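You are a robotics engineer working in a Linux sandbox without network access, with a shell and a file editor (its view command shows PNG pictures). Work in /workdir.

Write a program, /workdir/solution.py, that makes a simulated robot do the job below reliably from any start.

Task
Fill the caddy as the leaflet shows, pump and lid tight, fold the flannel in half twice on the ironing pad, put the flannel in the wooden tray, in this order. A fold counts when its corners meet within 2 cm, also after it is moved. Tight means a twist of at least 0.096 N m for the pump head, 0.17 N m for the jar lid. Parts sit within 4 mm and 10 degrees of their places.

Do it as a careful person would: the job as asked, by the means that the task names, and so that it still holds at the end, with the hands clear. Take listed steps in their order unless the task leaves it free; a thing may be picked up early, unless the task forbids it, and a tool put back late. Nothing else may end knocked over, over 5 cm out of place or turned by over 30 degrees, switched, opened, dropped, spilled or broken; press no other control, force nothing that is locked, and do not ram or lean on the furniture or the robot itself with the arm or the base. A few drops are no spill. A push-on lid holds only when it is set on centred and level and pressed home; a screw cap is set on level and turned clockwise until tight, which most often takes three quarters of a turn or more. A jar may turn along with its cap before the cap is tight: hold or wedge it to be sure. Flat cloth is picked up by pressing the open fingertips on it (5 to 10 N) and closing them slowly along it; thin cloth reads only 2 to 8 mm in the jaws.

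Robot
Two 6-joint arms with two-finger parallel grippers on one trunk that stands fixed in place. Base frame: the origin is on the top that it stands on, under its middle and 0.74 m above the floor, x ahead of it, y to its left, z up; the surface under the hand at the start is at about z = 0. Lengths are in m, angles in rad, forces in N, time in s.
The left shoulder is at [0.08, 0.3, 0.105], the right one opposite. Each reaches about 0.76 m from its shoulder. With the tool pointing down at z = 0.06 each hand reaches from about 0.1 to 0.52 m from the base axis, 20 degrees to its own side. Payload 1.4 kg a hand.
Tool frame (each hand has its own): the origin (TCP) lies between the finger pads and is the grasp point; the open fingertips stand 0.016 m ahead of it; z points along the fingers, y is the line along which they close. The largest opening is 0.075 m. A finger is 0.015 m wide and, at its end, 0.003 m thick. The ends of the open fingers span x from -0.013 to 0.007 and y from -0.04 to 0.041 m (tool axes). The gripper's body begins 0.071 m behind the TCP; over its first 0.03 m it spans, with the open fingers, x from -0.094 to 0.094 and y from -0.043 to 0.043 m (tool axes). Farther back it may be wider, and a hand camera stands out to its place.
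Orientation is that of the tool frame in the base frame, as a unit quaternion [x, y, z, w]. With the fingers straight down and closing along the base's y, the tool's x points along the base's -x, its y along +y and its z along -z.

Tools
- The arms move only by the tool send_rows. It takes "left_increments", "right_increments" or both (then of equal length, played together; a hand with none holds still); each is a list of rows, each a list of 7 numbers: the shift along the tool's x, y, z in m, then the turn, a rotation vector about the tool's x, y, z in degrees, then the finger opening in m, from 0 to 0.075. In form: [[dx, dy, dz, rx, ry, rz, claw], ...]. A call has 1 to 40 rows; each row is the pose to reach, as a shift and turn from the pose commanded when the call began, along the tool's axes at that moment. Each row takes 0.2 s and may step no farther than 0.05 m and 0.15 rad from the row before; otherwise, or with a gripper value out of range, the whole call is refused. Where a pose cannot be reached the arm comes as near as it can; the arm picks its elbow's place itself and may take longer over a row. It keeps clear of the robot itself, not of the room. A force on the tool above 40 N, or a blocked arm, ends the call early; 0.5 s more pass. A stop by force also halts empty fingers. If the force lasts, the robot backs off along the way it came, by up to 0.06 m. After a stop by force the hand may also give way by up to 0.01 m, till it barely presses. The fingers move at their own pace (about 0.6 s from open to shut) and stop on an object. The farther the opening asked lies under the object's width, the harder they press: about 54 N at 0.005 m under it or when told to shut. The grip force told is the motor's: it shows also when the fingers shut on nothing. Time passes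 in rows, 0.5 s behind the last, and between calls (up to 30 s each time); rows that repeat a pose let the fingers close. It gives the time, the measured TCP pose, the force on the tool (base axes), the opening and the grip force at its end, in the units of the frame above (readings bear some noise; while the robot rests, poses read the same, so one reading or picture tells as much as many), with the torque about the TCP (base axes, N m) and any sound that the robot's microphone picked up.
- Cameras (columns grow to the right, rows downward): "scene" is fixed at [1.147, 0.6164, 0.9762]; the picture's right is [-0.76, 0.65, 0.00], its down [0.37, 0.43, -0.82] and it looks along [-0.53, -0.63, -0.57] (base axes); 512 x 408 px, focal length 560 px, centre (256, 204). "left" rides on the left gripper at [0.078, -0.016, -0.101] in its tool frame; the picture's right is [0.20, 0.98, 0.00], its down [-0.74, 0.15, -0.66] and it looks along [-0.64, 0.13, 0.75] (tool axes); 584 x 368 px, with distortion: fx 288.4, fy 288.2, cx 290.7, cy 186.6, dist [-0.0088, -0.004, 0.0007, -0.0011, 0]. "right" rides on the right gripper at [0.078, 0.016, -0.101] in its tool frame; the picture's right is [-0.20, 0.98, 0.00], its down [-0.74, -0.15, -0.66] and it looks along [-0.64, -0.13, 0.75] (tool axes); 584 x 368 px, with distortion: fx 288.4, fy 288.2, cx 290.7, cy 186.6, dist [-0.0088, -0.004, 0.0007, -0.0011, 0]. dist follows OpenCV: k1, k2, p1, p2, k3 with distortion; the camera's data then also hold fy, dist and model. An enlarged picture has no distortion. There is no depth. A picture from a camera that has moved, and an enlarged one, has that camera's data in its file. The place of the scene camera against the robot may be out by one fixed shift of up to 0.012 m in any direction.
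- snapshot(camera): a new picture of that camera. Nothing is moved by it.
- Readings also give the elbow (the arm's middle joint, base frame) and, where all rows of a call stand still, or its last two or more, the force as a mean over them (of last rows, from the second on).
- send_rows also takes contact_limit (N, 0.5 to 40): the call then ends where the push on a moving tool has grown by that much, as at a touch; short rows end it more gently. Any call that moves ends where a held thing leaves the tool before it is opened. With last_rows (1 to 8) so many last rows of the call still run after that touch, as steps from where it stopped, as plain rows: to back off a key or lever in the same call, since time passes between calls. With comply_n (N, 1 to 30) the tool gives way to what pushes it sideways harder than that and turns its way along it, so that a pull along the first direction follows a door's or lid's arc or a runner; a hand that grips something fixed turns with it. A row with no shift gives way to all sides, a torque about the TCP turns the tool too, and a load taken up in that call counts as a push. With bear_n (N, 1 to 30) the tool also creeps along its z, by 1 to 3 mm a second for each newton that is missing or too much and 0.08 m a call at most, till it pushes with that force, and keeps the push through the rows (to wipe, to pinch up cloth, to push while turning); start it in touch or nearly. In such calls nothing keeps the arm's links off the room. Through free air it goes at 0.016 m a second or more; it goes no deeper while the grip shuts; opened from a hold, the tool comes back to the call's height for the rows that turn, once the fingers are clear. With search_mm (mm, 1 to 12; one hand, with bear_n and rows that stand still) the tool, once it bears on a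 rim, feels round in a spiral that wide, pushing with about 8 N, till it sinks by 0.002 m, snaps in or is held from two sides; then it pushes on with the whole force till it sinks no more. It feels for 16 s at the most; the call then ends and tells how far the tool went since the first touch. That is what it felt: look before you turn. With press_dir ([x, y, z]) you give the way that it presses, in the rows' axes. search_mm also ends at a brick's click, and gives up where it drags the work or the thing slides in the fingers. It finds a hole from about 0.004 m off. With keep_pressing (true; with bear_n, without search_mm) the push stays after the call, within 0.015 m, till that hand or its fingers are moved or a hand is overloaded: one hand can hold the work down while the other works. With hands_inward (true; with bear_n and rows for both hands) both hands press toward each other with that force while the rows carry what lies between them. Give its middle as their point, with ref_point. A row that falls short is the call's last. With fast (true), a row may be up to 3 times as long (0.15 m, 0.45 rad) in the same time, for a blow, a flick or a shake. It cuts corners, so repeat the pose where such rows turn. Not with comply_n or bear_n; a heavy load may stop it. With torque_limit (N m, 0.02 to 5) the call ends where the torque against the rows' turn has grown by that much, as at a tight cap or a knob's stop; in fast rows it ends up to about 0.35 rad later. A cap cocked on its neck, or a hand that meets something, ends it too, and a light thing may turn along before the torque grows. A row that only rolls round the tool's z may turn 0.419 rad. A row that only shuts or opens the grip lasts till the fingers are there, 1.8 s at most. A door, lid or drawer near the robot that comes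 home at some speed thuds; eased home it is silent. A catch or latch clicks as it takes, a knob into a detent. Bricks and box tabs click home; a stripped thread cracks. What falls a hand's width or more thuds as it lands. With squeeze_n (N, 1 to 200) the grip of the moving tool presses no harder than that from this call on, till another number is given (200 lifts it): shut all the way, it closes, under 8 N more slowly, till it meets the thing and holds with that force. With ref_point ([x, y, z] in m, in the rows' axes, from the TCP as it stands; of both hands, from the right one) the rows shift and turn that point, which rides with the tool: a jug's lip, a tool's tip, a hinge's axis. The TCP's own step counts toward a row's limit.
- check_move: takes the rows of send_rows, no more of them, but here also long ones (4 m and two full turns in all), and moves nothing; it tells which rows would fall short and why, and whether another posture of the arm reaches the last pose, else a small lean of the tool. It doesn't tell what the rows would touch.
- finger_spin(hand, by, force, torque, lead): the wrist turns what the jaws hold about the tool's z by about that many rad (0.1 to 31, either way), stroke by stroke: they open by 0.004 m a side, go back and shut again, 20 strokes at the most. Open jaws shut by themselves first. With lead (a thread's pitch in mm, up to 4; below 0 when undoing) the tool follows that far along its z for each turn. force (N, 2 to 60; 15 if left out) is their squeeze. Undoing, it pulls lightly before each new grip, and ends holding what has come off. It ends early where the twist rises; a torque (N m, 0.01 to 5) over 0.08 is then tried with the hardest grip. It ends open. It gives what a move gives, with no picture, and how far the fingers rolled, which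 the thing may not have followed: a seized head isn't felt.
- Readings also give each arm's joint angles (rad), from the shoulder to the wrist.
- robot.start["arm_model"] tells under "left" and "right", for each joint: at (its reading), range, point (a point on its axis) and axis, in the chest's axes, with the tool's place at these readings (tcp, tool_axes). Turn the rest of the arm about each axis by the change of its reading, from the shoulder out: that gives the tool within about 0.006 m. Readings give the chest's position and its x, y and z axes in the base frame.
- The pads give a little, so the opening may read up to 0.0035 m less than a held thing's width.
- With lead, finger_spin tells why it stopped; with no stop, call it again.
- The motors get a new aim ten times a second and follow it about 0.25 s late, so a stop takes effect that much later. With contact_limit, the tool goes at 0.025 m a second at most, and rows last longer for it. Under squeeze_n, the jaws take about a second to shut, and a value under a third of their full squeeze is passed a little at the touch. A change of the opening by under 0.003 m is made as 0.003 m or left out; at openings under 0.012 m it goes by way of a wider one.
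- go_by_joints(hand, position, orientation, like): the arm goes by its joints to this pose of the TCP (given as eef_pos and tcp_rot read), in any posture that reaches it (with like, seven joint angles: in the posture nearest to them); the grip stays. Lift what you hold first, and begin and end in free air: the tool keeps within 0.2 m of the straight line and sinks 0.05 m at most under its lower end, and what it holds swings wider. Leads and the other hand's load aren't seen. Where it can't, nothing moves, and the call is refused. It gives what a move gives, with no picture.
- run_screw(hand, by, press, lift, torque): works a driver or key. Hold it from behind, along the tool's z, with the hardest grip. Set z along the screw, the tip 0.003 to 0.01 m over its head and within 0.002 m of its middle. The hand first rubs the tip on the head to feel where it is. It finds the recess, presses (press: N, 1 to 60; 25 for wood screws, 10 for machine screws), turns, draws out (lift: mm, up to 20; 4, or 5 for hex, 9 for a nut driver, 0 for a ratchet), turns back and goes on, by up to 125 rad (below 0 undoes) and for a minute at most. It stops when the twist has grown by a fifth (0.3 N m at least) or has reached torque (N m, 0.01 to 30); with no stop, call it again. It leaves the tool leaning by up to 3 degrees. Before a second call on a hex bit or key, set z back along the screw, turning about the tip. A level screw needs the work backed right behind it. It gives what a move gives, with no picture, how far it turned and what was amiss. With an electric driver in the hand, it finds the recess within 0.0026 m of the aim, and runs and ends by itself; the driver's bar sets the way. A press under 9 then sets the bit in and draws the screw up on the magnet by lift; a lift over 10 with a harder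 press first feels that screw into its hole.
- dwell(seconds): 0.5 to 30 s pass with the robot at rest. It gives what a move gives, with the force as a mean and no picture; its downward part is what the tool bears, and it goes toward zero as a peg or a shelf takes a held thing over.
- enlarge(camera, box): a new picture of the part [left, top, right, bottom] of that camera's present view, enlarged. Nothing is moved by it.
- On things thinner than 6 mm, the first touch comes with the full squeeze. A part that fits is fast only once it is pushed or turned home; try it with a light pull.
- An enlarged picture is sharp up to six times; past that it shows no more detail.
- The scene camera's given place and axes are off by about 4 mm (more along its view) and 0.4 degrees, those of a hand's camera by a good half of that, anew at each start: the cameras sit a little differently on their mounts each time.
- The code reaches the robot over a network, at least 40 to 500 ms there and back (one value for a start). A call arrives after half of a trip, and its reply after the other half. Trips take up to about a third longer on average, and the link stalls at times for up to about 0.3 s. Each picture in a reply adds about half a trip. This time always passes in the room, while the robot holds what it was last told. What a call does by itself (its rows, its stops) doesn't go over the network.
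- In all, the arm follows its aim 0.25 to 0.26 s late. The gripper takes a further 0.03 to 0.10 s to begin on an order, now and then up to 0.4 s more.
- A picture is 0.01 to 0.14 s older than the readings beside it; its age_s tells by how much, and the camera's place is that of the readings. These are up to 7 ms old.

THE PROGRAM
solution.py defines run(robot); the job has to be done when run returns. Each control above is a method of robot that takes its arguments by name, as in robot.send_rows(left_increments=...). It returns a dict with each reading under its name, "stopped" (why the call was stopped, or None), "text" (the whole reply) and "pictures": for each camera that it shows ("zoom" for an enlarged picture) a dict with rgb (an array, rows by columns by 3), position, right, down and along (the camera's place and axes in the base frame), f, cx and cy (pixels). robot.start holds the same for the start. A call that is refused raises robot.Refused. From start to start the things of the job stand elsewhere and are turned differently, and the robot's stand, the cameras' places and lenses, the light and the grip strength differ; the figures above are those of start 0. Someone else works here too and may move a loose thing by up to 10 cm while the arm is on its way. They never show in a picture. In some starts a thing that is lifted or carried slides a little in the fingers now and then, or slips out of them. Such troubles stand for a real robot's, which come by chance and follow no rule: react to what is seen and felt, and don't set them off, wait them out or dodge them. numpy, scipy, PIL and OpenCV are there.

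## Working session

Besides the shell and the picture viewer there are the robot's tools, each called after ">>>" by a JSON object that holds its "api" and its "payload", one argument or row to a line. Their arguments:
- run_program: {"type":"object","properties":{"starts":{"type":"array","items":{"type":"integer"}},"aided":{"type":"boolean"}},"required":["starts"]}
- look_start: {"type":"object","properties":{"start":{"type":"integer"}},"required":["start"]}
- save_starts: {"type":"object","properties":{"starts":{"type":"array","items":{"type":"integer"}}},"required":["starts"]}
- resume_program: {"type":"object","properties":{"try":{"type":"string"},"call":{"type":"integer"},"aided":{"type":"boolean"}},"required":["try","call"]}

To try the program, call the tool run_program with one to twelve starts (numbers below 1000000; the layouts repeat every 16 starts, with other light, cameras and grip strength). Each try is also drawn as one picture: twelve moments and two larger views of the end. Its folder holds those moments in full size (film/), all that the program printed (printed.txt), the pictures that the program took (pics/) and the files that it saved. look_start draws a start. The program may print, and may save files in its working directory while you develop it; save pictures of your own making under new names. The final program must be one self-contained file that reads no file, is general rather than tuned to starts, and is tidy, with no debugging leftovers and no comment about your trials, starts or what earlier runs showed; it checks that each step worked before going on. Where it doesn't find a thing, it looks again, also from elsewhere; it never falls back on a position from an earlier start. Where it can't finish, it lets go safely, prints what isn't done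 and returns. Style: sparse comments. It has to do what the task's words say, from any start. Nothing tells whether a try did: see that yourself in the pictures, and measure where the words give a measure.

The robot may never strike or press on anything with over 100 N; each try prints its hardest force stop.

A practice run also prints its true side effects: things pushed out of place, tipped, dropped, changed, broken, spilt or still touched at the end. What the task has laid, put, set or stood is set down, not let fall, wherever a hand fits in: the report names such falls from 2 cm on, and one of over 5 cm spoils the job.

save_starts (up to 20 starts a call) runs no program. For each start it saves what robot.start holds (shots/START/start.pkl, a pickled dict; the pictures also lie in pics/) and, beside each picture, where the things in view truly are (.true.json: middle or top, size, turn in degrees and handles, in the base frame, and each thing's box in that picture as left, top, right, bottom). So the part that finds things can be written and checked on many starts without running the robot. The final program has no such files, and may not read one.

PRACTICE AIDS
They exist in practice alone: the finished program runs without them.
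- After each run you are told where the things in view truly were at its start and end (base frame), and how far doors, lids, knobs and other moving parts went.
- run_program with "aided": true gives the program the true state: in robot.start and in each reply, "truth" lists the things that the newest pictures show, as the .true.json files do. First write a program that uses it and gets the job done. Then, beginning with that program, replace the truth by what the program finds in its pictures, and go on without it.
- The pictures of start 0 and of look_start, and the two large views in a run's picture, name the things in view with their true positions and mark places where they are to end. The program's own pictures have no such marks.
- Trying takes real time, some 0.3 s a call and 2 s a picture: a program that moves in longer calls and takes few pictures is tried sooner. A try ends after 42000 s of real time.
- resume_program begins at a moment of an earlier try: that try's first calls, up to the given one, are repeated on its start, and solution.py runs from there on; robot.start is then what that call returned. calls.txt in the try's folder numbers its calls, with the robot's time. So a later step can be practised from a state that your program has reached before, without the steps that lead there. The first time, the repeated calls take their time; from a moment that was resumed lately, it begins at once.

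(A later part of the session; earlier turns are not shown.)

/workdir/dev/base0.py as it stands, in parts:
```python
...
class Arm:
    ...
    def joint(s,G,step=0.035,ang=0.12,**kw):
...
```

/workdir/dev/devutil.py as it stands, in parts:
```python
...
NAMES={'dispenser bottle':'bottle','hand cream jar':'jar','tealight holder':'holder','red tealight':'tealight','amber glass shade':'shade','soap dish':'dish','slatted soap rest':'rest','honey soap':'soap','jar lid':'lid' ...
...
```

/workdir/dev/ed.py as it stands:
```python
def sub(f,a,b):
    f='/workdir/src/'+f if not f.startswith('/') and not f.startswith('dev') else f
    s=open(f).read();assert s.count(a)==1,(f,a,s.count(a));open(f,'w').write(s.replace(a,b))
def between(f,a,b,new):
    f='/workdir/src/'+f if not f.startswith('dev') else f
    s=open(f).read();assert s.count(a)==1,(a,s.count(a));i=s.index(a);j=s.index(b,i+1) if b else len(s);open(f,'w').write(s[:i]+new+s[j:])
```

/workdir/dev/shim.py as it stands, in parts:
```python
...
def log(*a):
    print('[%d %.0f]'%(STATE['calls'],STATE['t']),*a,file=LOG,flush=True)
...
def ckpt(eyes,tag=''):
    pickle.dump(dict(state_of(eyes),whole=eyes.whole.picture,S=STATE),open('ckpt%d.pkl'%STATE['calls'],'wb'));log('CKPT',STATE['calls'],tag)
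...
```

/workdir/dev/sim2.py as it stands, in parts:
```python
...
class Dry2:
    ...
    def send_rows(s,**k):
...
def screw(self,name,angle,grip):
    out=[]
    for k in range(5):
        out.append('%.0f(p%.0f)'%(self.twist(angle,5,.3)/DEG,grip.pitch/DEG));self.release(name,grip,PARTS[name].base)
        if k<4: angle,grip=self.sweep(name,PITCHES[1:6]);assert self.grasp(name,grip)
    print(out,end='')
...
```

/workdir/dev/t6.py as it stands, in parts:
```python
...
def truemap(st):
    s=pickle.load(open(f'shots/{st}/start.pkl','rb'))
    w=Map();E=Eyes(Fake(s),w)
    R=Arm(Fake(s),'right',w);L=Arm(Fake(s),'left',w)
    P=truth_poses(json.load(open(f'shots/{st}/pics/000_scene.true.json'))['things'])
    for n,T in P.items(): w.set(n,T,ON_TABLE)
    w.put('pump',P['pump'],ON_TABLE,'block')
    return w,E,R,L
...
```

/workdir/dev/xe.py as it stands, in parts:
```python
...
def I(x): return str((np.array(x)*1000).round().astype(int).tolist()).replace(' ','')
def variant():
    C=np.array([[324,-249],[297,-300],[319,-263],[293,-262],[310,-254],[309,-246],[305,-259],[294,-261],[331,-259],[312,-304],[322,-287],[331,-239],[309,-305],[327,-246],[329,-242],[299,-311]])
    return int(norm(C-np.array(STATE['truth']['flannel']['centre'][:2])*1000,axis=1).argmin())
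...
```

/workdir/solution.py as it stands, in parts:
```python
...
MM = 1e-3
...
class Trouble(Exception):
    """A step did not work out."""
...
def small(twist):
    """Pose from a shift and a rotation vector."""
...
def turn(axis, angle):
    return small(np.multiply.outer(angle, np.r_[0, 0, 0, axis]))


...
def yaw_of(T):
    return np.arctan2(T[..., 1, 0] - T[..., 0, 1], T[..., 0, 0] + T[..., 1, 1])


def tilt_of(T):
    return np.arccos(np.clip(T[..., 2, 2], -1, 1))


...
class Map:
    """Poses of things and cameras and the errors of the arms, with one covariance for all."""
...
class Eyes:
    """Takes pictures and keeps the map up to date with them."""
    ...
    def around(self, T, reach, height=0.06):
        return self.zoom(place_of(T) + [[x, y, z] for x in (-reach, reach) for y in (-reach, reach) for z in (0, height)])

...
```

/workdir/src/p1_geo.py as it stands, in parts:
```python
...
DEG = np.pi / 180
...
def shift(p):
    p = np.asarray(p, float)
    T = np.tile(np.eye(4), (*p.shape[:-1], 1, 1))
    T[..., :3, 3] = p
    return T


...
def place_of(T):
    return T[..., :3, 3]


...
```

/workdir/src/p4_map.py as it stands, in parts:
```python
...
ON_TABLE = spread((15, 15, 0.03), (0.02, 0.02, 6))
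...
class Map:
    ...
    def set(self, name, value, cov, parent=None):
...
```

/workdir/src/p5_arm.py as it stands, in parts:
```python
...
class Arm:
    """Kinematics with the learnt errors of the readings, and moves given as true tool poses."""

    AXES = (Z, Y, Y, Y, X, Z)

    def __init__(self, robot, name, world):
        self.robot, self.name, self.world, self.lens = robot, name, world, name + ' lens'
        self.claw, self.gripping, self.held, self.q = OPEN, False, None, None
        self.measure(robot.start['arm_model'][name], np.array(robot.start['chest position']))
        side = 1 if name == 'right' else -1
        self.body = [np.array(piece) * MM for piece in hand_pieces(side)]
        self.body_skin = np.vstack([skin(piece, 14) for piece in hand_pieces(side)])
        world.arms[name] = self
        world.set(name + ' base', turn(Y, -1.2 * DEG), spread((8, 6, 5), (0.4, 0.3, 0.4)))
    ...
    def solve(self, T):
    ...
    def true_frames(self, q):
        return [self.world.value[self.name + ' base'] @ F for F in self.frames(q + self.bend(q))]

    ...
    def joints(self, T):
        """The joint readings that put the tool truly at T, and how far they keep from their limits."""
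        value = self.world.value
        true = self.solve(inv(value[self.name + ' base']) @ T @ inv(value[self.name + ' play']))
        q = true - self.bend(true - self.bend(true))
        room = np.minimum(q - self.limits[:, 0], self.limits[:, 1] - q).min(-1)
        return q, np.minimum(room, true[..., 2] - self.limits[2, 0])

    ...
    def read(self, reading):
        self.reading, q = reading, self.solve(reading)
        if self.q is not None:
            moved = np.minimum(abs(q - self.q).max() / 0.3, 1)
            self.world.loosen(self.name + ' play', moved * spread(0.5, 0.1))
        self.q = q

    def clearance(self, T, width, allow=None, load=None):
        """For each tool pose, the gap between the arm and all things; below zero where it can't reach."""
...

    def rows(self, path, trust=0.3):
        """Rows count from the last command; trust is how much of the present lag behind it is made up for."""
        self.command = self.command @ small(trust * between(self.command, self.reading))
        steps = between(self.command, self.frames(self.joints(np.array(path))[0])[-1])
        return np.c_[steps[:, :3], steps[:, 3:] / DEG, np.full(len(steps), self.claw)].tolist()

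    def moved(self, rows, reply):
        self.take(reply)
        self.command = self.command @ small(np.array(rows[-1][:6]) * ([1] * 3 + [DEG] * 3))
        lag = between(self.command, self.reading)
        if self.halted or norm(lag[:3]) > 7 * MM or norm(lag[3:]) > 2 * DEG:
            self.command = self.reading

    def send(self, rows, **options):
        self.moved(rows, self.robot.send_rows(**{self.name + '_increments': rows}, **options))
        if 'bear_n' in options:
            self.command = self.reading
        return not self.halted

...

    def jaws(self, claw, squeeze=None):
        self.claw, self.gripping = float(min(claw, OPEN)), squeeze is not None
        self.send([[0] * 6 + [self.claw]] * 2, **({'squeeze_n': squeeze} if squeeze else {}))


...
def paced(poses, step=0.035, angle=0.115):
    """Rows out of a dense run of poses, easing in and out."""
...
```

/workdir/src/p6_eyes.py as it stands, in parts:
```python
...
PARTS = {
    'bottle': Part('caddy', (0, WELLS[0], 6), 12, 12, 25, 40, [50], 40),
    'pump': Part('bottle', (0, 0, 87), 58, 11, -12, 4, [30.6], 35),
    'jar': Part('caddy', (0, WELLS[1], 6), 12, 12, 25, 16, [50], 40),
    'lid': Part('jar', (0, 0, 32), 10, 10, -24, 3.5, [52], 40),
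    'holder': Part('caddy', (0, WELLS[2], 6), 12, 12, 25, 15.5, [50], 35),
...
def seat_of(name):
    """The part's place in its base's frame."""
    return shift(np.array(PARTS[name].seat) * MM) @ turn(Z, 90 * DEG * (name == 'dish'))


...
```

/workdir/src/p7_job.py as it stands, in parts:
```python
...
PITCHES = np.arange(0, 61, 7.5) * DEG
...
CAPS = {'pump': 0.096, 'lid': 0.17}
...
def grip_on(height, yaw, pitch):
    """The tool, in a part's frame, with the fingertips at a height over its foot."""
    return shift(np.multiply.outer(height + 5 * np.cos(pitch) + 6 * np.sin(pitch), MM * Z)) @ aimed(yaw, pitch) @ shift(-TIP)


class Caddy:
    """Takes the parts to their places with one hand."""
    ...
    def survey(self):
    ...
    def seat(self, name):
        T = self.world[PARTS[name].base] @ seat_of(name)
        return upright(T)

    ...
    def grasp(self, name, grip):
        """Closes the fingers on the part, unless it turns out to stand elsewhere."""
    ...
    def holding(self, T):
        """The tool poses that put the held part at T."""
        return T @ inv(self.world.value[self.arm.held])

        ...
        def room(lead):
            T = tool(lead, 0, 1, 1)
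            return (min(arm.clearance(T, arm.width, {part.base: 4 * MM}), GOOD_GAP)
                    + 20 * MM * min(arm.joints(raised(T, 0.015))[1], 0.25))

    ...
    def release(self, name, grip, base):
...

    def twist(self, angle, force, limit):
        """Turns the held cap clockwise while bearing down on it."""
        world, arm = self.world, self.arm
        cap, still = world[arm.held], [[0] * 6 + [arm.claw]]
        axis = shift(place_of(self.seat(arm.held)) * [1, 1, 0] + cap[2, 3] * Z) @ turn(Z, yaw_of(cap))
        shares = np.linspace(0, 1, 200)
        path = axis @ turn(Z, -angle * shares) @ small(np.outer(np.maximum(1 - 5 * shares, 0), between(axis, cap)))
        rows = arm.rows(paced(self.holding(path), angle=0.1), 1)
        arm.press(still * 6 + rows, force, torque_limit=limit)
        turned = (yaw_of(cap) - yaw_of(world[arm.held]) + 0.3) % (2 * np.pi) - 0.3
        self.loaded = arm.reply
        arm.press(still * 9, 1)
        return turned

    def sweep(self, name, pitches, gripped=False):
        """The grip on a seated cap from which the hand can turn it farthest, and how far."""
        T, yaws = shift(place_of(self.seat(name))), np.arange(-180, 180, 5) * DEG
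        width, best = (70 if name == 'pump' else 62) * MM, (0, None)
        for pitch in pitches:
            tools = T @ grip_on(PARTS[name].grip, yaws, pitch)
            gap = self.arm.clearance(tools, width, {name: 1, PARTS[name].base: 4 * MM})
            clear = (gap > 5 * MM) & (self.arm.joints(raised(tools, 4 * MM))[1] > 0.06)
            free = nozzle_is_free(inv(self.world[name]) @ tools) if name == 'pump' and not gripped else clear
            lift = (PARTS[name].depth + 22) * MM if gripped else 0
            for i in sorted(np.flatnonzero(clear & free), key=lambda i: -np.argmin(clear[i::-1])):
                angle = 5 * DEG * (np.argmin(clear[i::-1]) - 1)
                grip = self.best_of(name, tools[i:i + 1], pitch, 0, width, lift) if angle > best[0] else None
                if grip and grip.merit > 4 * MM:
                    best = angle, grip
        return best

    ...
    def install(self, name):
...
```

```bash
cd /workdir && cat dev/sim.py | sed -n 1,30p && cat > dev/k3.py <<'EOF'
exec(open('/workdir/dev/sim.py').read().split("class NoOutline")[0])
K=np.array([80,80,80,10,10,10.])
def effort(a,q,p): return np.stack([np.cross(F[...,:3,:3]@ax,place_of(F)-p)[...,2] for F,ax in zip(a.true_frames(q),a.AXES)],-1)
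for st in (0,1):
    w,E,R,L=truemap(st);C=Caddy(w,E,R)
    for n in('bottle','pump','jar','lid'):
        w.set(n,seat_of(n),ON_TABLE,PARTS[n].base)
        if n not in CAPS: continue
        T=shift(place_of(C.seat(n)));yaws=np.arange(-180,90,10)*DEG
        print(st,n,'yaw   ',' '.join('%4.0f'%y for y in yaws/DEG))
        for pitch in PITCHES[1:8]:
            tools=T@grip_on(PARTS[n].grip,yaws,pitch);gap=R.clearance(tools,.066,{n:1,PARTS[n].base:.004});q,room=R.joints(tools)
            e=effort(R,q,place_of(T))/K;out=[]
            for i in range(len(yaws)):
                if gap[i]<.004 or room[i]<.03: out.append('   .' if room[i]<.03 else '   x');continue
                Ns=np.arange(0,61);qq=q[i]+Ns[:,None]*e[i];ok=(np.minimum(qq-R.limits[:,0],R.limits[:,1]-qq).min(-1)>.03)
                out.append('%4d'%(np.argmin(ok)-1 if not ok.all() else 60))
            print('   pitch %4.1f '%(pitch/DEG),' '.join(out))
EOF
python dev/k3.py
```

```text
"kinematic dry run: perfect arms, no pictures"
exec(open('/workdir/dev/t6.py').read().split("if __name__")[0])
def why(a,tt,wd):
    g=a.clearance(tt,wd,dict(pad=1,flannel=1,tray=.004));T=tt[g.argmin()];q=a.joints(T)[0];fr=a.true_frames(q);o=[b for b in a.world.arms.values() if b is not a][0]
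    parts={'hand':carry(T,a.body_skin)};parts.update({'link%d'%i:carry(fr[j],p) for i,(j,p) in enumerate(LINK_SKINS)})
    r=[(convex(pc)(P).min(),n,'piece%d'%k) for n,P in parts.items() for k,pc in enumerate(o.pieces())]+[(np.hypot(P[:,0],P[:,1]).min()-.025,n,'post') for n,P in parts.items()]
    b=min(r);return '%.0f %s %s'%(b[0]*1000,*b[1:]),(a.joints(tt)[0][a.joints(tt)[1].argmin()]/DEG).round()
class Dry:
    def __init__(s,w): s.w=w;s.n=0
    def send_rows(s,**k):
        r=dict(stopped=None,text='')
        for n,a in s.w.arms.items():
            T=a.command;wd=a.width
            if n+'_increments' in k:
                rows=np.array(k[n+'_increments'],float);json.dumps(k);P=small(rows[:,:6]*([1]*3+[DEG]*3));D=between(np.vstack([np.eye(4)[None],P[:-1]]),P)
                assert len(rows)<=40 and norm(D[:,:3],axis=1).max()<.05 and norm(D[:,3:],axis=1).max()<.15,(norm(D[:,:3],axis=1).max(),norm(D[:,3:],axis=1).max())
                Ts=a.command@P;T=Ts[-1];wd=max(rows[-1,6],.008);s.n+=len(rows)*.2+.7
                q=a.solve(Ts);tt=a.tool(q);room=a.joints(tt)[1].min();gap=a.clearance(tt,wd,dict(pad=1,flannel=1,tray=.004)).min()
                if room<.05 or gap<.004: print('   ',n,s.where,'room %.2f gap %.0f'%(room,gap*1000),place_of(T),why(a,tt,wd))
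            r.update({n+'_gripper_width':wd,n+'_tcp_rot':Rotation.from_matrix(T[:3,:3]).as_quat(),n+'_eef_pos':T[:3,3]})
        return r
class NoOutline:
    def corner(s,g,*a): return at_height(g,0)
for st in eval(sys.argv[1]+','):
    w,E,R,L=truemap(st);rb=Dry(w);R.robot=L.robot=rb;t0=time.time()
    f=[t for t in json.load(open(f'shots/{st}/pics/000_scene.true.json'))['things'] if t['name']=='flannel'][0];c=np.array(f['own_corners']);d=c[0]-c[3]+c[1]-c[2]
    w.set('flannel',shift(c.mean(0)*[1,1,0])@turn(Z,np.arctan2(d[1],d[0]))@shift(-CORNERS.mean(0)*MM),ON_TABLE)
    if 'tray' not in w.things: w.set('tray',shift([.3,.1,0]),ON_TABLE)
    for n,p in PARTS.items(): w.set(n,seat_of(n),ON_TABLE,p.base)
    F=Flannel(w,E,R,L);F.look=lambda a:None;F.outline=lambda *a:NoOutline();m=place_of(w['flannel'])
0 pump yaw    -180 -170 -160 -150 -140 -130 -120 -110 -100  -90  -80  -70  -60  -50  -40  -30  -20  -10    0   10   20   30   40   50   60   70   80
   pitch  7.5     .    .    .    .    .    .    .    .    .    .    .    .    .    .    .    .    .    .    .    .    .    .    .    .    .    .    .
   pitch 15.0     .    .    .    .   23   60   60   60   60   60   60   60   60   60   60   60   60   60   57    .    .    .    .    .    .    .    .
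   pitch 22.5     .    .    .    .   58   60   60   60   60   60   60   60   60   60   60   60   60   60   60   30    .    .    .    .    .    .    .
   pitch 30.0     .    .    .    .   60   60   60   60   60   60   60   60   60   60   60   60   60   60   60   57    .    .    .    .    .    .    .
   pitch 37.5     .    .    .    .   60   60   60   60   60   60   60   60   60   60   60   60   60    x    x    x    .    .    .    .    .    .    .
   pitch 45.0     .    .    .    .   60   60   60   60   60   60   60   60   60   60   60    x    x    x    x    x    .    .    .    .    .    .    .
   pitch 52.5     .    .    .    .   60   60   60   60   60   60   60   60   60   60   60    x    x    x    x    x    .    .    .    .    .    .    .
0 lid yaw    -180 -170 -160 -150 -140 -130 -120 -110 -100  -90  -80  -70  -60  -50  -40  -30  -20  -10    0   10   20   30   40   50   60   70   80
   pitch  7.5     x    x    x    x    x    x    x    x    x    x    x    x    x    x    x    x    x    x    x    x    x    x    x   60    .    .    .
   pitch 15.0     .    x    x    x    x    x    x    x    x   60   60   60    x    x    x    x    x    x    x    x    x    x    x    x    .    .    .
   pitch 22.5     .    x    x    x    x    x    x   60   60   60   60   60    x    x    x    x    x    x    x    x    x    x    x    .    .    .    .
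   pitch 30.0     .    .    x    x   60   60   60   60   60   60   60   60   60   60   60    x    x    x    x    x    x    x    x    .    .    .    .
   pitch 37.5     .    .    x   60   60   60   60   60   60   60   60   60   60   60    x    x    x    x    x    x    x    x    .    .    .    .    .
   pitch 45.0     .    .    .    x   60   60   60   60   60   60   60   60   60   60    x    x    x    x    x    x    x    x    .    .    .    .    .
   pitch 52.5     .    .    .    x    x   60   60   60   60   60   60   60   60    x    x    x    x    x    x    x    x    .    .    .    .    .    .
1 pump yaw    -180 -170 -160 -150 -140 -130 -120 -110 -100  -90  -80  -70  -60  -50  -40  -30  -20  -10    0   10   20   30   40   50   60   70   80
   pitch  7.5     .    .    .    .    .    .    .    .    .    .    .    .    .    .    .    .    .    .    .    .    .    .    .    .    .    .    .
   pitch 15.0     .    .    .    .    .    .    .   20   39   49   54   54   49   38   20    .    .    .    .    .    .    .    .    .    .    .    .
   pitch 22.5     .    .    .    .    5   45   60   60   60   60   60   60   60   60   60   60   44    3    .    .    .    .    .    .    .    .    .
   pitch 30.0     .    .    .    .   47   60   60   60   60   60   60   60   60   60   60   60   60   45    .    .    .    .    .    .    .    .    .
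   pitch 37.5     .    .    .    .   60   60   60   60   60   60   60   60   60   60   60   60   60   60    .    .    .    .    .    .    .    .    .
   pitch 45.0     .    .    .   39   60   60   60   60   60   60   60   60   60   60   60   60   60   60   32    .    .    .    .    .    .    .    .
   pitch 52.5     .    .    .   60   60   60   60   60   60   60   60   60   60   60   60   60   60   60   60    .    .    .    .    .    .    .    .
1 lid yaw    -180 -170 -160 -150 -140 -130 -120 -110 -100  -90  -80  -70  -60  -50  -40  -30  -20  -10    0   10   20   30   40   50   60   70   80
   pitch  7.5     x    x    x    x    x    x    x    x    x    x    x    x    x    x    x    x    x    x    x    x    x    x    x    .    .    .    .
   pitch 15.0     x    x    x    x    x    x    x    x    x   60   60   60    x    x    x    x    x    x    x    x    x    x    x    .    .    .    .
   pitch 22.5     x    x    x    x    x    x    x   60   60   60   60   60    x    x    x    x    x    x    x    x    x    x    .    .    .    .    .
   pitch 30.0     .    x    x    x   60   60   60   60   60   60   60   60   60   60   60    x    x    x    x    x    x    x    .    .    .    .    .
   pitch 37.5     .    .    x   60   60   60   60   60   60   60   60   60   60   60   60   60    x    x    x    x    x    .    .    .    .    .    .
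   pitch 45.0     .    .    x   60   60   60   60   60   60   60   60   60   60   60   60   60   60    x    x    x    x    .    .    .    .    .    .
   pitch 52.5     .    .    x   60   60   60   60   60   60   60   60   60   60   60   60   60   60    x    x    x    .    .    .    .    .    .    .
```

```bash
cd /workdir && cp -r src src_bak_032 && cat dev/ed.py && python - <<'EOF'
exec(open('dev/ed.py').read())
sub('p5_arm.py','''    AXES = (Z, Y, Y, Y, X, Z)
''','''    AXES = (Z, Y, Y, Y, X, Z)
    STIFFNESS = np.array([80, 80, 80, 10, 10, 10])
''')
sub('p5_arm.py','''    def rows(self, path, trust=0.3):''','''    def rows(self, path, trust=0.3, beyond=0):''')
sub('p5_arm.py','''self.frames(self.joints(np.array(path))[0])[-1])''','''self.frames(self.joints(np.array(path))[0] + beyond)[-1])''')
sub('p5_arm.py','''    def moved(self, rows, reply):''','''    def moved(self, rows, reply, loaded=False):''')
sub('p5_arm.py','''        if self.halted or norm(lag[:3]) > 7 * MM or norm(lag[3:]) > 2 * DEG:''','''        if self.halted or not loaded and (norm(lag[:3]) > 7 * MM or norm(lag[3:]) > 2 * DEG):''')
sub('p5_arm.py','''    def send(self, rows, **options):
        self.moved(rows, self.robot.send_rows(**{self.name + '_increments': rows}, **options))''','''    def send(self, rows, loaded=False, **options):
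        self.moved(rows, self.robot.send_rows(**{self.name + '_increments': rows}, **options), loaded)''')
sub('p5_arm.py','''    def jaws(self''','''    def levers(self, q, point):
        """How a point of the tool shifts and turns with each joint."""
        frames = np.stack(self.true_frames(q)[:6], -3)
        axes = (frames[..., :3, :3] @ np.array(self.AXES)[..., None])[..., 0]
        return np.concatenate([np.cross(axes, point - place_of(frames)), axes], -1)

    def bear(self, path, point, forces):
        """Follows the path and presses straight down on a point, by aiming each soft joint beyond its place."""
        beyond = -self.levers(self.joints(path)[0], point)[..., 2] * forces[:, None] / self.STIFFNESS
        return all(self.send(self.rows(path[i:i + 40], 0, beyond[i:i + 40]), True) for i in range(0, len(path), 40))

    def wrench(self, point):
        """The force and torque that the tool puts on a point, going by how far the joints lag."""
        return np.linalg.solve(self.levers(self.q, point), self.STIFFNESS * (self.solve(self.command) - self.q))

    def jaws(self''')
between('p7_job.py','    def twist(self','    def sweep(self','''    def twist(self, angle, force):
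        """Turns the held cap clockwise while bearing down on it; tells the twist that it took."""
        world, arm = self.world, self.arm
        cap = world[arm.held]
        axis = shift(place_of(self.seat(arm.held)) * [1, 1, 0] + cap[2, 3] * Z) @ turn(Z, yaw_of(cap))
        ramp = np.linspace(0, 1, 4 + int(force / 4))[1:]
        path = paced(self.holding(axis @ turn(Z, np.linspace(0, -angle, 200))), angle=0.085)
        start = self.holding(cap @ small(np.outer(ramp, between(cap, axis))))
        point = place_of(axis) + (PARTS[arm.held].grip + 8) * MM * Z
        if not arm.bear(np.vstack([start, path]), point, force * np.r_[ramp, np.ones(len(path))]):
            raise Trouble('the hand was stopped while turning the %s: %s' % (arm.held, arm.halted))
        self.loaded = arm.wrench(point), arm.reply, arm.q - arm.joints(path[-1])[0], getattr(self, 'probe', int)()
        arm.bear(path[[-1] * len(ramp)], point, force * (1 - ramp))
        return -self.loaded[0][5]

''')
EOF
cat > dev/xg.py <<'EOF'

def TT(): return {NAMES.get(n,'pump' if n=='pump head' else n):t for n,t in STATE['truth'].items()}
def dyaw(a,b): return TT()[a]['yaw']-TT()[b]['yaw']
def rel(a,b):
    A,B=TT()[a],TT()[b]
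    return '%s y%.0f z%.0f | y%.0f t%.0f | dyaw %.0f'%(a,A['yaw'],A['foot_top_z'][1]*1000,B['yaw'],B['tilt'],(A['yaw']-B['yaw'])%360)
def caddy_at(): return I(STATE['truth']['bamboo caddy']['centre'][:2])+'%.0f'%STATE['truth']['bamboo caddy']['yaw']
_lower=Caddy.lower
def lower(self,part,target,aside):
    name=self.arm.held
    t=STATE['t'];ok=_lower(self,part,target,aside,0);T=inv(target())@self.world[name]
    log('@ LOW',name,'off%.1f'%norm(aside),'OK' if ok else 'FAIL',(T[:3,3]*1000).round(1),'tilt%.1f'%(tilt_of(T)/DEG),'%.0fs'%(STATE['t']-t),caddy_at());return ok
Caddy.lower=lower
def screw(self,name,angle,grip):
    base=PARTS[name].base;total=0;todo=None
    self.probe=lambda:(self.eyes.around(self.seat(name),.06),rel(name,base))[1]
    def tw(a,force):
        nonlocal total
        d0=dyaw(name,base);self.twist(a,force);W,r,dq,txt=self.loaded;d=(d0-dyaw(name,base)+60)%360-60;total+=d
        log('@ TW',name,'N%d'%force,'%.0f/%.0f sum %.0f'%(d,a/DEG,total),'W',W[:3].round(1),W[3:].round(2),'read',r['right_wrist_force'],r['right_torque'][2],'dq',(dq/DEG).round(1),txt,caddy_at());return d
    for k in range(16):
        if todo is None:
            if tw(angle,STATE['light'])<0.35*angle/DEG and total>200: todo=[12,18,24,30,34,24,12]
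        else:
            while todo and angle>25*DEG:
                tw(min(angle,35*DEG),todo.pop(0));angle-=35*DEG
        self.release(name,grip,base);T=inv(self.seat(name))@self.world[name]
        log('@   free',rel(name,base),'map',(T[:3,3]*1000).round(1),'yaw %.0f'%(yaw_of(self.world[name])/DEG+90));ckpt(self.eyes)
        if todo==[]: break
        for _ in range(3):
            angle,grip=self.sweep(name,PITCHES[1:8])
            if self.grasp(name,grip): break
        else: raise Trouble('no grasp')
        if todo is not None and angle<25*DEG: tw(angle,STATE['light']);angle=0
Caddy.screw=screw
def experiment(robot):
    world=Map();eyes=Eyes(robot,world);R,L=Arm(robot,'right',world),Arm(robot,'left',world);V=variant()
    for n in CAPS: PARTS[n]=PARTS[n]._replace(squeeze=200)
    C=Caddy(world,eyes,R);C.survey();log('@ V',V)
    STATE['light']=(4,8)[V//2%2]
    for n in (('bottle','pump'),('jar','lid'))[V%2]: C.install(n)
    log('@ DONE')
EOF
dev/mk.sh dev/devutil.py dev/shim.py dev/xe.py dev/xg.py; python -c "import ast;ast.parse(open('solution.py').read())"; sed -i 's/self.twist(angle,5,.3)\/DEG/(self.twist(angle,30),angle)[1]\/DEG/' dev/sim2.py; dev/mk.sh; python dev/sim2.py 0,1; dev/mk.sh dev/devutil.py dev/shim.py dev/xe.py dev/xg.py
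```

```text
def sub(f,a,b):
    f='/workdir/src/'+f if not f.startswith('/') and not f.startswith('dev') else f
    s=open(f).read();assert s.count(a)==1,(f,a,s.count(a));open(f,'w').write(s.replace(a,b))
def between(f,a,b,new):
    f='/workdir/src/'+f if not f.startswith('dev') else f
    s=open(f).read();assert s.count(a)==1,(a,s.count(a));i=s.index(a);j=s.index(b,i+1) if b else len(s);open(f,'w').write(s[:i]+new+s[j:])
0  bottle 0.20/22['130(p30)', '55(p38)', '145(p30)', '20(p22)', '145(p30)'] pump 0.03/-40 jar 0.21/5['105(p38)', '105(p38)', '105(p38)', '105(p38)', '105(p38)'] lid 0.21/-52 holder 0.14/5 dish 0.30/3 rest 0.38/3 tealight 0.23/2 soap 0.38/4 shade 0.30/11  sim 491 s, cpu 9
1  bottle 0.21/21['105(p30)', '60(p38)', '135(p38)', '30(p38)', '135(p38)'] pump 0.03/-23 jar 0.10/4['90(p30)', '120(p38)', '120(p38)', '120(p38)', '120(p38)'] lid 0.15/-57 holder 0.12/5 dish 0.22/3 rest 0.44/3 tealight 0.26/2 soap 0.31/4 shade 0.29/11  sim 496 s, cpu 9
```

>>> {"api": "run_program", "payload": {
  "starts": [0,1,2,3,9,10],
  "aided": true
}}

```text
start 0: the program ran to its end; ended at 488 s after 289 calls; force stops 0; side effects: none; picture: runs/033_start0/film.png
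truly, at the start (base frame, m): dispenser bottle middle [0.331, -0.718, 0.049], turned 115.0 degrees; hand cream jar middle [0.336, -0.536, 0.021], turned 95.0 degrees; tealight holder middle [0.423, -0.653, 0.017], turned 89.0 degrees; red tealight middle [0.422, -0.572, 0.008], turned 62.0 degrees; amber glass shade middle [0.423, -0.491, 0.028], turned 89.0 degrees; soap dish middle [0.496, -0.669, 0.008], turned -173.0 degrees; slatted soap rest middle [0.335, -0.472, 0.008], turned 90.0 degrees; honey soap middle [0.495, -0.511, 0.011], turned 171.0 degrees; pump head middle [0.351, -0.62, 0.051], turned 95.0 degrees; jar lid middle [0.415, -0.771, 0.007], turned 91.0 degrees; flannel middle [0.324, -0.249, 0.025], its own corners [[0.48, -0.384, 0.026], [0.459, -0.103, 0.027], [0.176, -0.119, 0.025], [0.197, -0.4, 0.025]], 100% lying open; ironing pad top [0.325, -0.25, 0.022], turned 92.0 degrees; wooden tray top [0.231, 0.061, 0.005], turned 82.0 degrees; bamboo caddy middle [0.23, -0.615, 0.009], turned 90.0 degrees; caddy leaflet middle [0.059, -0.654, 0.133], turned 90.0 degrees; pump block middle [0.344, -0.621, 0.027], turned 95.0 degrees
truly, at the end (base frame, m): dispenser bottle middle [0.23, -0.718, 0.055], turned 115.0 degrees; hand cream jar middle [0.336, -0.536, 0.021], turned 95.0 degrees; tealight holder middle [0.423, -0.653, 0.017], turned 89.0 degrees; red tealight middle [0.422, -0.572, 0.008], turned 62.0 degrees; amber glass shade middle [0.423, -0.491, 0.028], turned 89.0 degrees; soap dish middle [0.496, -0.669, 0.008], turned -173.0 degrees; slatted soap rest middle [0.335, -0.472, 0.008], turned 90.0 degrees; honey soap middle [0.495, -0.511, 0.011], turned 171.0 degrees; pump head middle [0.236, -0.72, 0.088], turned 69.0 degrees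; jar lid middle [0.415, -0.771, 0.007], turned 91.0 degrees; flannel middle [0.324, -0.249, 0.025], its own corners [[0.48, -0.384, 0.026], [0.459, -0.103, 0.027], [0.176, -0.119, 0.025], [0.197, -0.4, 0.025]], 100% lying open; ironing pad top [0.325, -0.25, 0.022], turned 92.0 degrees; wooden tray top [0.231, 0.061, 0.005], turned 82.0 degrees; bamboo caddy middle [0.23, -0.615, 0.009], turned 90.0 degrees; caddy leaflet middle [0.059, -0.654, 0.133], turned 90.0 degrees; pump block middle [0.344, -0.62, 0.027], turned 95.0 degrees

start 1: the program ran to its end; ended at 320 s after 182 calls; force stops 0; side effects: none; picture: runs/033_start1/film.png
truly, at the start (base frame, m): dispenser bottle middle [0.283, -0.778, 0.049], turned 113.0 degrees; hand cream jar middle [0.275, -0.604, 0.021], turned 82.0 degrees; tealight holder middle [0.37, -0.695, 0.017], turned 90.0 degrees; red tealight middle [0.434, -0.636, 0.008], turned 73.0 degrees; amber glass shade middle [0.367, -0.556, 0.028], turned 75.0 degrees; soap dish middle [0.455, -0.785, 0.008], turned 179.0 degrees; slatted soap rest middle [0.285, -0.522, 0.008], turned 90.0 degrees; honey soap middle [0.448, -0.557, 0.011], turned -158.0 degrees; pump head middle [0.301, -0.697, 0.051], turned 98.0 degrees; jar lid middle [0.382, -0.774, 0.007], turned 91.0 degrees; flannel middle [0.297, -0.3, 0.025], its own corners [[0.462, -0.425, 0.026], [0.424, -0.146, 0.027], [0.142, -0.18, 0.025], [0.181, -0.459, 0.025]], 100% lying open; ironing pad top [0.299, -0.301, 0.022], turned 95.0 degrees; wooden tray top [0.23, 0.028, 0.005], turned 89.0 degrees; bamboo caddy middle [0.18, -0.665, 0.009], turned 90.0 degrees; caddy leaflet middle [-0.06, -0.607, 0.133], turned 81.0 degrees; pump block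 middle [0.295, -0.698, 0.027], turned 98.0 degrees
truly, at the end (base frame, m): dispenser bottle middle [0.283, -0.778, 0.049], turned 113.0 degrees; hand cream jar middle [0.18, -0.699, 0.027], turned -155.0 degrees; tealight holder middle [0.37, -0.695, 0.017], turned 90.0 degrees; red tealight middle [0.434, -0.636, 0.008], turned 73.0 degrees; amber glass shade middle [0.367, -0.556, 0.028], turned 75.0 degrees; soap dish middle [0.455, -0.785, 0.008], turned 179.0 degrees; slatted soap rest middle [0.285, -0.522, 0.008], turned 90.0 degrees; honey soap middle [0.448, -0.557, 0.011], turned -158.0 degrees; pump head middle [0.301, -0.697, 0.051], turned 98.0 degrees; jar lid middle [0.18, -0.699, 0.045], turned -32.0 degrees; flannel middle [0.297, -0.3, 0.025], its own corners [[0.462, -0.425, 0.026], [0.424, -0.146, 0.027], [0.142, -0.18, 0.025], [0.181, -0.459, 0.025]], 100% lying open; ironing pad top [0.299, -0.301, 0.022], turned 95.0 degrees; wooden tray top [0.23, 0.028, 0.005], turned 89.0 degrees; bamboo caddy middle [0.18, -0.664, 0.009], turned 90.0 degrees; pump block middle [0.295, -0.698, 0.027], turned 98.0 degrees; caddy leaflet middle [-0.06, -0.607, 0.133], turned 81.0 degrees

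start 2: the program ran to its end; ended at 532 s after 294 calls; force stops 0; side effects: none; picture: runs/033_start2/film.png
truly, at the start (base frame, m): dispenser bottle middle [0.325, -0.729, 0.049], turned 102.0 degrees; hand cream jar middle [0.349, -0.558, 0.021], turned 85.0 degrees; tealight holder middle [0.42, -0.645, 0.017], turned 90.0 degrees; red tealight middle [0.42, -0.585, 0.008], turned 90.0 degrees; amber glass shade middle [0.433, -0.519, 0.028], turned 72.0 degrees; soap dish middle [0.504, -0.678, 0.008], turned 171.0 degrees; slatted soap rest middle [0.344, -0.487, 0.008], turned 85.0 degrees; honey soap middle [0.51, -0.549, 0.011], turned -178.0 degrees; pump head middle [0.345, -0.637, 0.051], turned 105.0 degrees; jar lid middle [0.416, -0.758, 0.007], turned 69.0 degrees; flannel middle [0.319, -0.263, 0.025], its own corners [[0.473, -0.4, 0.026], [0.458, -0.119, 0.027], [0.174, -0.13, 0.025], [0.19, -0.411, 0.025]], 100% lying open; ironing pad top [0.321, -0.264, 0.022], turned 91.0 degrees; wooden tray top [0.23, 0.053, 0.005], turned 79.0 degrees; bamboo caddy middle [0.23, -0.615, 0.009], turned 90.0 degrees; pump block middle [0.339, -0.638, 0.027], turned 105.0 degrees; caddy leaflet middle [-0.012, -0.643, 0.133], turned 91.0 degrees
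truly, at the end (base frame, m): dispenser bottle middle [0.227, -0.717, 0.055], turned 111.0 degrees; hand cream jar middle [0.349, -0.558, 0.021], turned 85.0 degrees; tealight holder middle [0.42, -0.645, 0.017], turned 90.0 degrees; red tealight middle [0.42, -0.585, 0.008], turned 90.0 degrees; amber glass shade middle [0.433, -0.519, 0.028], turned 72.0 degrees; soap dish middle [0.504, -0.678, 0.008], turned 171.0 degrees; slatted soap rest middle [0.344, -0.487, 0.008], turned 85.0 degrees; honey soap middle [0.51, -0.549, 0.011], turned -178.0 degrees; pump head middle [0.233, -0.715, 0.088], turned 104.0 degrees; jar lid middle [0.416, -0.758, 0.007], turned 69.0 degrees; flannel middle [0.319, -0.263, 0.025], its own corners [[0.473, -0.4, 0.026], [0.458, -0.119, 0.027], [0.174, -0.13, 0.025], [0.19, -0.411, 0.025]], 100% lying open; ironing pad top [0.321, -0.264, 0.022], turned 91.0 degrees; wooden tray top [0.23, 0.053, 0.005], turned 79.0 degrees; bamboo caddy middle [0.229, -0.614, 0.009], turned 89.0 degrees; pump block middle [0.339, -0.638, 0.027], turned 105.0 degrees; caddy leaflet middle [-0.012, -0.643, 0.133], turned 91.0 degrees

start 3: the program ran to its end; ended at 305 s after 168 calls; force stops 0; side effects: none; picture: runs/033_start3/film.png
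truly, at the start (base frame, m): dispenser bottle middle [0.351, -0.719, 0.049], turned 86.0 degrees; hand cream jar middle [0.326, -0.539, 0.021], turned 94.0 degrees; tealight holder middle [0.42, -0.645, 0.017], turned 90.0 degrees; red tealight middle [0.42, -0.585, 0.008], turned 90.0 degrees; amber glass shade middle [0.429, -0.517, 0.028], turned 86.0 degrees; soap dish middle [0.497, -0.669, 0.008], turned 178.0 degrees; slatted soap rest middle [0.345, -0.467, 0.008], turned 88.0 degrees; honey soap middle [0.505, -0.552, 0.011], turned 168.0 degrees; pump head middle [0.342, -0.618, 0.051], turned 81.0 degrees; jar lid middle [0.448, -0.753, 0.007], turned 89.0 degrees; flannel middle [0.293, -0.262, 0.025], its own corners [[0.444, -0.402, 0.026], [0.434, -0.121, 0.027], [0.15, -0.127, 0.025], [0.16, -0.408, 0.025]], 100% lying open; ironing pad top [0.294, -0.263, 0.022], turned 90.0 degrees; wooden tray top [0.255, 0.064, 0.005], turned 81.0 degrees; bamboo caddy middle [0.23, -0.615, 0.009], turned 90.0 degrees; pump block middle [0.336, -0.617, 0.027], turned 81.0 degrees; caddy leaflet middle [-0.015, -0.64, 0.133], turned 81.0 degrees
truly, at the end (base frame, m): dispenser bottle middle [0.351, -0.719, 0.049], turned 86.0 degrees; hand cream jar middle [0.228, -0.652, 0.027], turned 69.0 degrees; tealight holder middle [0.42, -0.645, 0.017], turned 90.0 degrees; red tealight middle [0.42, -0.585, 0.008], turned 90.0 degrees; amber glass shade middle [0.429, -0.517, 0.028], turned 86.0 degrees; soap dish middle [0.497, -0.669, 0.008], turned 178.0 degrees; slatted soap rest middle [0.345, -0.467, 0.008], turned 88.0 degrees; honey soap middle [0.505, -0.552, 0.011], turned 168.0 degrees; pump head middle [0.342, -0.618, 0.051], turned 81.0 degrees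; jar lid middle [0.228, -0.652, 0.045], turned -152.0 degrees; flannel middle [0.293, -0.262, 0.025], its own corners [[0.444, -0.402, 0.026], [0.434, -0.121, 0.027], [0.15, -0.127, 0.025], [0.16, -0.408, 0.025]], 100% lying open; ironing pad top [0.294, -0.263, 0.022], turned 90.0 degrees; wooden tray top [0.255, 0.064, 0.005], turned 81.0 degrees; bamboo caddy middle [0.23, -0.615, 0.009], turned 90.0 degrees; pump block middle [0.336, -0.617, 0.027], turned 81.0 degrees; caddy leaflet middle [-0.015, -0.64, 0.133], turned 81.0 degrees

start 9: the program ran to its end; ended at 351 s after 209 calls; force stops 0; side effects: none; picture: runs/033_start9/film.png
truly, at the start (base frame, m): dispenser bottle middle [0.281, -0.802, 0.049], turned 83.0 degrees; hand cream jar middle [0.271, -0.609, 0.021], turned 88.0 degrees; tealight holder middle [0.365, -0.698, 0.017], turned 89.0 degrees; red tealight middle [0.369, -0.622, 0.008], turned 78.0 degrees; amber glass shade middle [0.383, -0.537, 0.028], turned 81.0 degrees; soap dish middle [0.45, -0.766, 0.008], turned 173.0 degrees; slatted soap rest middle [0.281, -0.537, 0.008], turned 84.0 degrees; honey soap middle [0.441, -0.649, 0.011], turned 157.0 degrees; pump head middle [0.292, -0.682, 0.051], turned 92.0 degrees; jar lid middle [0.369, -0.805, 0.007], turned 70.0 degrees; flannel middle [0.312, -0.304, 0.025], its own corners [[0.474, -0.432, 0.026], [0.442, -0.153, 0.027], [0.159, -0.181, 0.025], [0.191, -0.46, 0.025]], 100% lying open; ironing pad top [0.313, -0.305, 0.022], turned 94.0 degrees; wooden tray top [0.19, 0.039, 0.005], turned 94.0 degrees; bamboo caddy middle [0.18, -0.665, 0.009], turned 90.0 degrees; caddy leaflet middle [-0.083, -0.624, 0.133], turned 91.0 degrees; pump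 block middle [0.285, -0.682, 0.027], turned 92.0 degrees
truly, at the end (base frame, m): dispenser bottle middle [0.281, -0.802, 0.049], turned 83.0 degrees; hand cream jar middle [0.18, -0.701, 0.027], turned 143.0 degrees; tealight holder middle [0.365, -0.698, 0.017], turned 89.0 degrees; red tealight middle [0.369, -0.622, 0.008], turned 78.0 degrees; amber glass shade middle [0.383, -0.537, 0.028], turned 81.0 degrees; soap dish middle [0.45, -0.766, 0.008], turned 173.0 degrees; slatted soap rest middle [0.281, -0.537, 0.008], turned 84.0 degrees; honey soap middle [0.441, -0.649, 0.011], turned 157.0 degrees; pump head middle [0.292, -0.682, 0.051], turned 92.0 degrees; jar lid middle [0.18, -0.701, 0.045], turned -86.0 degrees; flannel middle [0.312, -0.304, 0.025], its own corners [[0.474, -0.432, 0.026], [0.442, -0.153, 0.027], [0.159, -0.181, 0.025], [0.191, -0.46, 0.025]], 100% lying open; ironing pad top [0.313, -0.305, 0.022], turned 94.0 degrees; wooden tray top [0.19, 0.039, 0.005], turned 94.0 degrees; bamboo caddy middle [0.18, -0.665, 0.009], turned 90.0 degrees; pump block middle [0.285, -0.682, 0.027], turned 92.0 degrees; caddy leaflet middle [-0.083, -0.624, 0.133], turned 91.0 degrees

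start 10: the program ran to its end; ended at 347 s after 225 calls; force stops 0; side effects: wr pump is still touched; picture: runs/033_start10/film.png
truly, at the start (base frame, m): dispenser bottle middle [0.279, -0.804, 0.049], turned 103.0 degrees; hand cream jar middle [0.3, -0.628, 0.021], turned 100.0 degrees; tealight holder middle [0.37, -0.695, 0.017], turned 90.0 degrees; red tealight middle [0.432, -0.601, 0.008], turned 97.0 degrees; amber glass shade middle [0.373, -0.519, 0.028], turned 116.0 degrees; soap dish middle [0.449, -0.786, 0.008], turned -176.0 degrees; slatted soap rest middle [0.285, -0.504, 0.008], turned 93.0 degrees; honey soap middle [0.456, -0.527, 0.011], turned -179.0 degrees; pump head middle [0.29, -0.717, 0.051], turned 106.0 degrees; jar lid middle [0.376, -0.803, 0.007], turned 87.0 degrees; flannel middle [0.322, -0.287, 0.025], its own corners [[0.473, -0.428, 0.026], [0.463, -0.147, 0.027], [0.179, -0.151, 0.025], [0.189, -0.433, 0.025]], 100% lying open; ironing pad top [0.323, -0.288, 0.022], turned 90.0 degrees; wooden tray top [0.339, 0.036, 0.005], turned 94.0 degrees; bamboo caddy middle [0.18, -0.665, 0.009], turned 90.0 degrees; caddy leaflet middle [-0.031, -0.724, 0.133], turned 90.0 degrees; pump block middle [0.284, -0.718, 0.027], turned 106.0 degrees
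truly, at the end (base frame, m): dispenser bottle middle [0.18, -0.77, 0.055], turned 154.0 degrees; hand cream jar middle [0.3, -0.628, 0.021], turned 100.0 degrees; tealight holder middle [0.37, -0.695, 0.017], turned 90.0 degrees; red tealight middle [0.432, -0.601, 0.008], turned 97.0 degrees; amber glass shade middle [0.373, -0.519, 0.028], turned 116.0 degrees; soap dish middle [0.449, -0.786, 0.008], turned -176.0 degrees; slatted soap rest middle [0.285, -0.504, 0.008], turned 93.0 degrees; honey soap middle [0.456, -0.527, 0.011], turned -179.0 degrees; pump head middle [0.179, -0.763, 0.088], turned -174.0 degrees; jar lid middle [0.376, -0.803, 0.007], turned 87.0 degrees; flannel middle [0.322, -0.287, 0.025], its own corners [[0.473, -0.428, 0.026], [0.463, -0.147, 0.027], [0.179, -0.151, 0.025], [0.189, -0.433, 0.025]], 100% lying open; ironing pad top [0.323, -0.288, 0.022], turned 90.0 degrees; wooden tray top [0.339, 0.036, 0.005], turned 94.0 degrees; bamboo caddy middle [0.181, -0.67, 0.009], turned 90.0 degrees; pump block middle [0.284, -0.718, 0.027], turned 106.0 degrees; caddy leaflet middle [-0.031, -0.724, 0.133], turned 90.0 degrees
py", line 2005, in screw
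    tw(min(angle,35*DEG),todo.pop(0));angle-=35*DEG
    ~~^^^^^^^^^^^^^^^^^^^^^^^^^^^^^^^
  File "solution.py", line 1998, in tw
    d0=dyaw(name,base);self.twist(a,force);W,r,dq,txt=self.loaded;d=(d0-dyaw(name,base)+60)%360-60;total+=d
                       ~~~~~~~~~~^^^^^^^^^
  File "solution.py", line 1494, in twist
    raise Trouble('the hand was stopped while turning the %s: %s' % (arm.held, arm.halted))
<run_path>.Trouble: the hand was stopped while turning the pump: stopped in row 20 (right hand): the arm was blocked; the commanded pose is now the measured one
```

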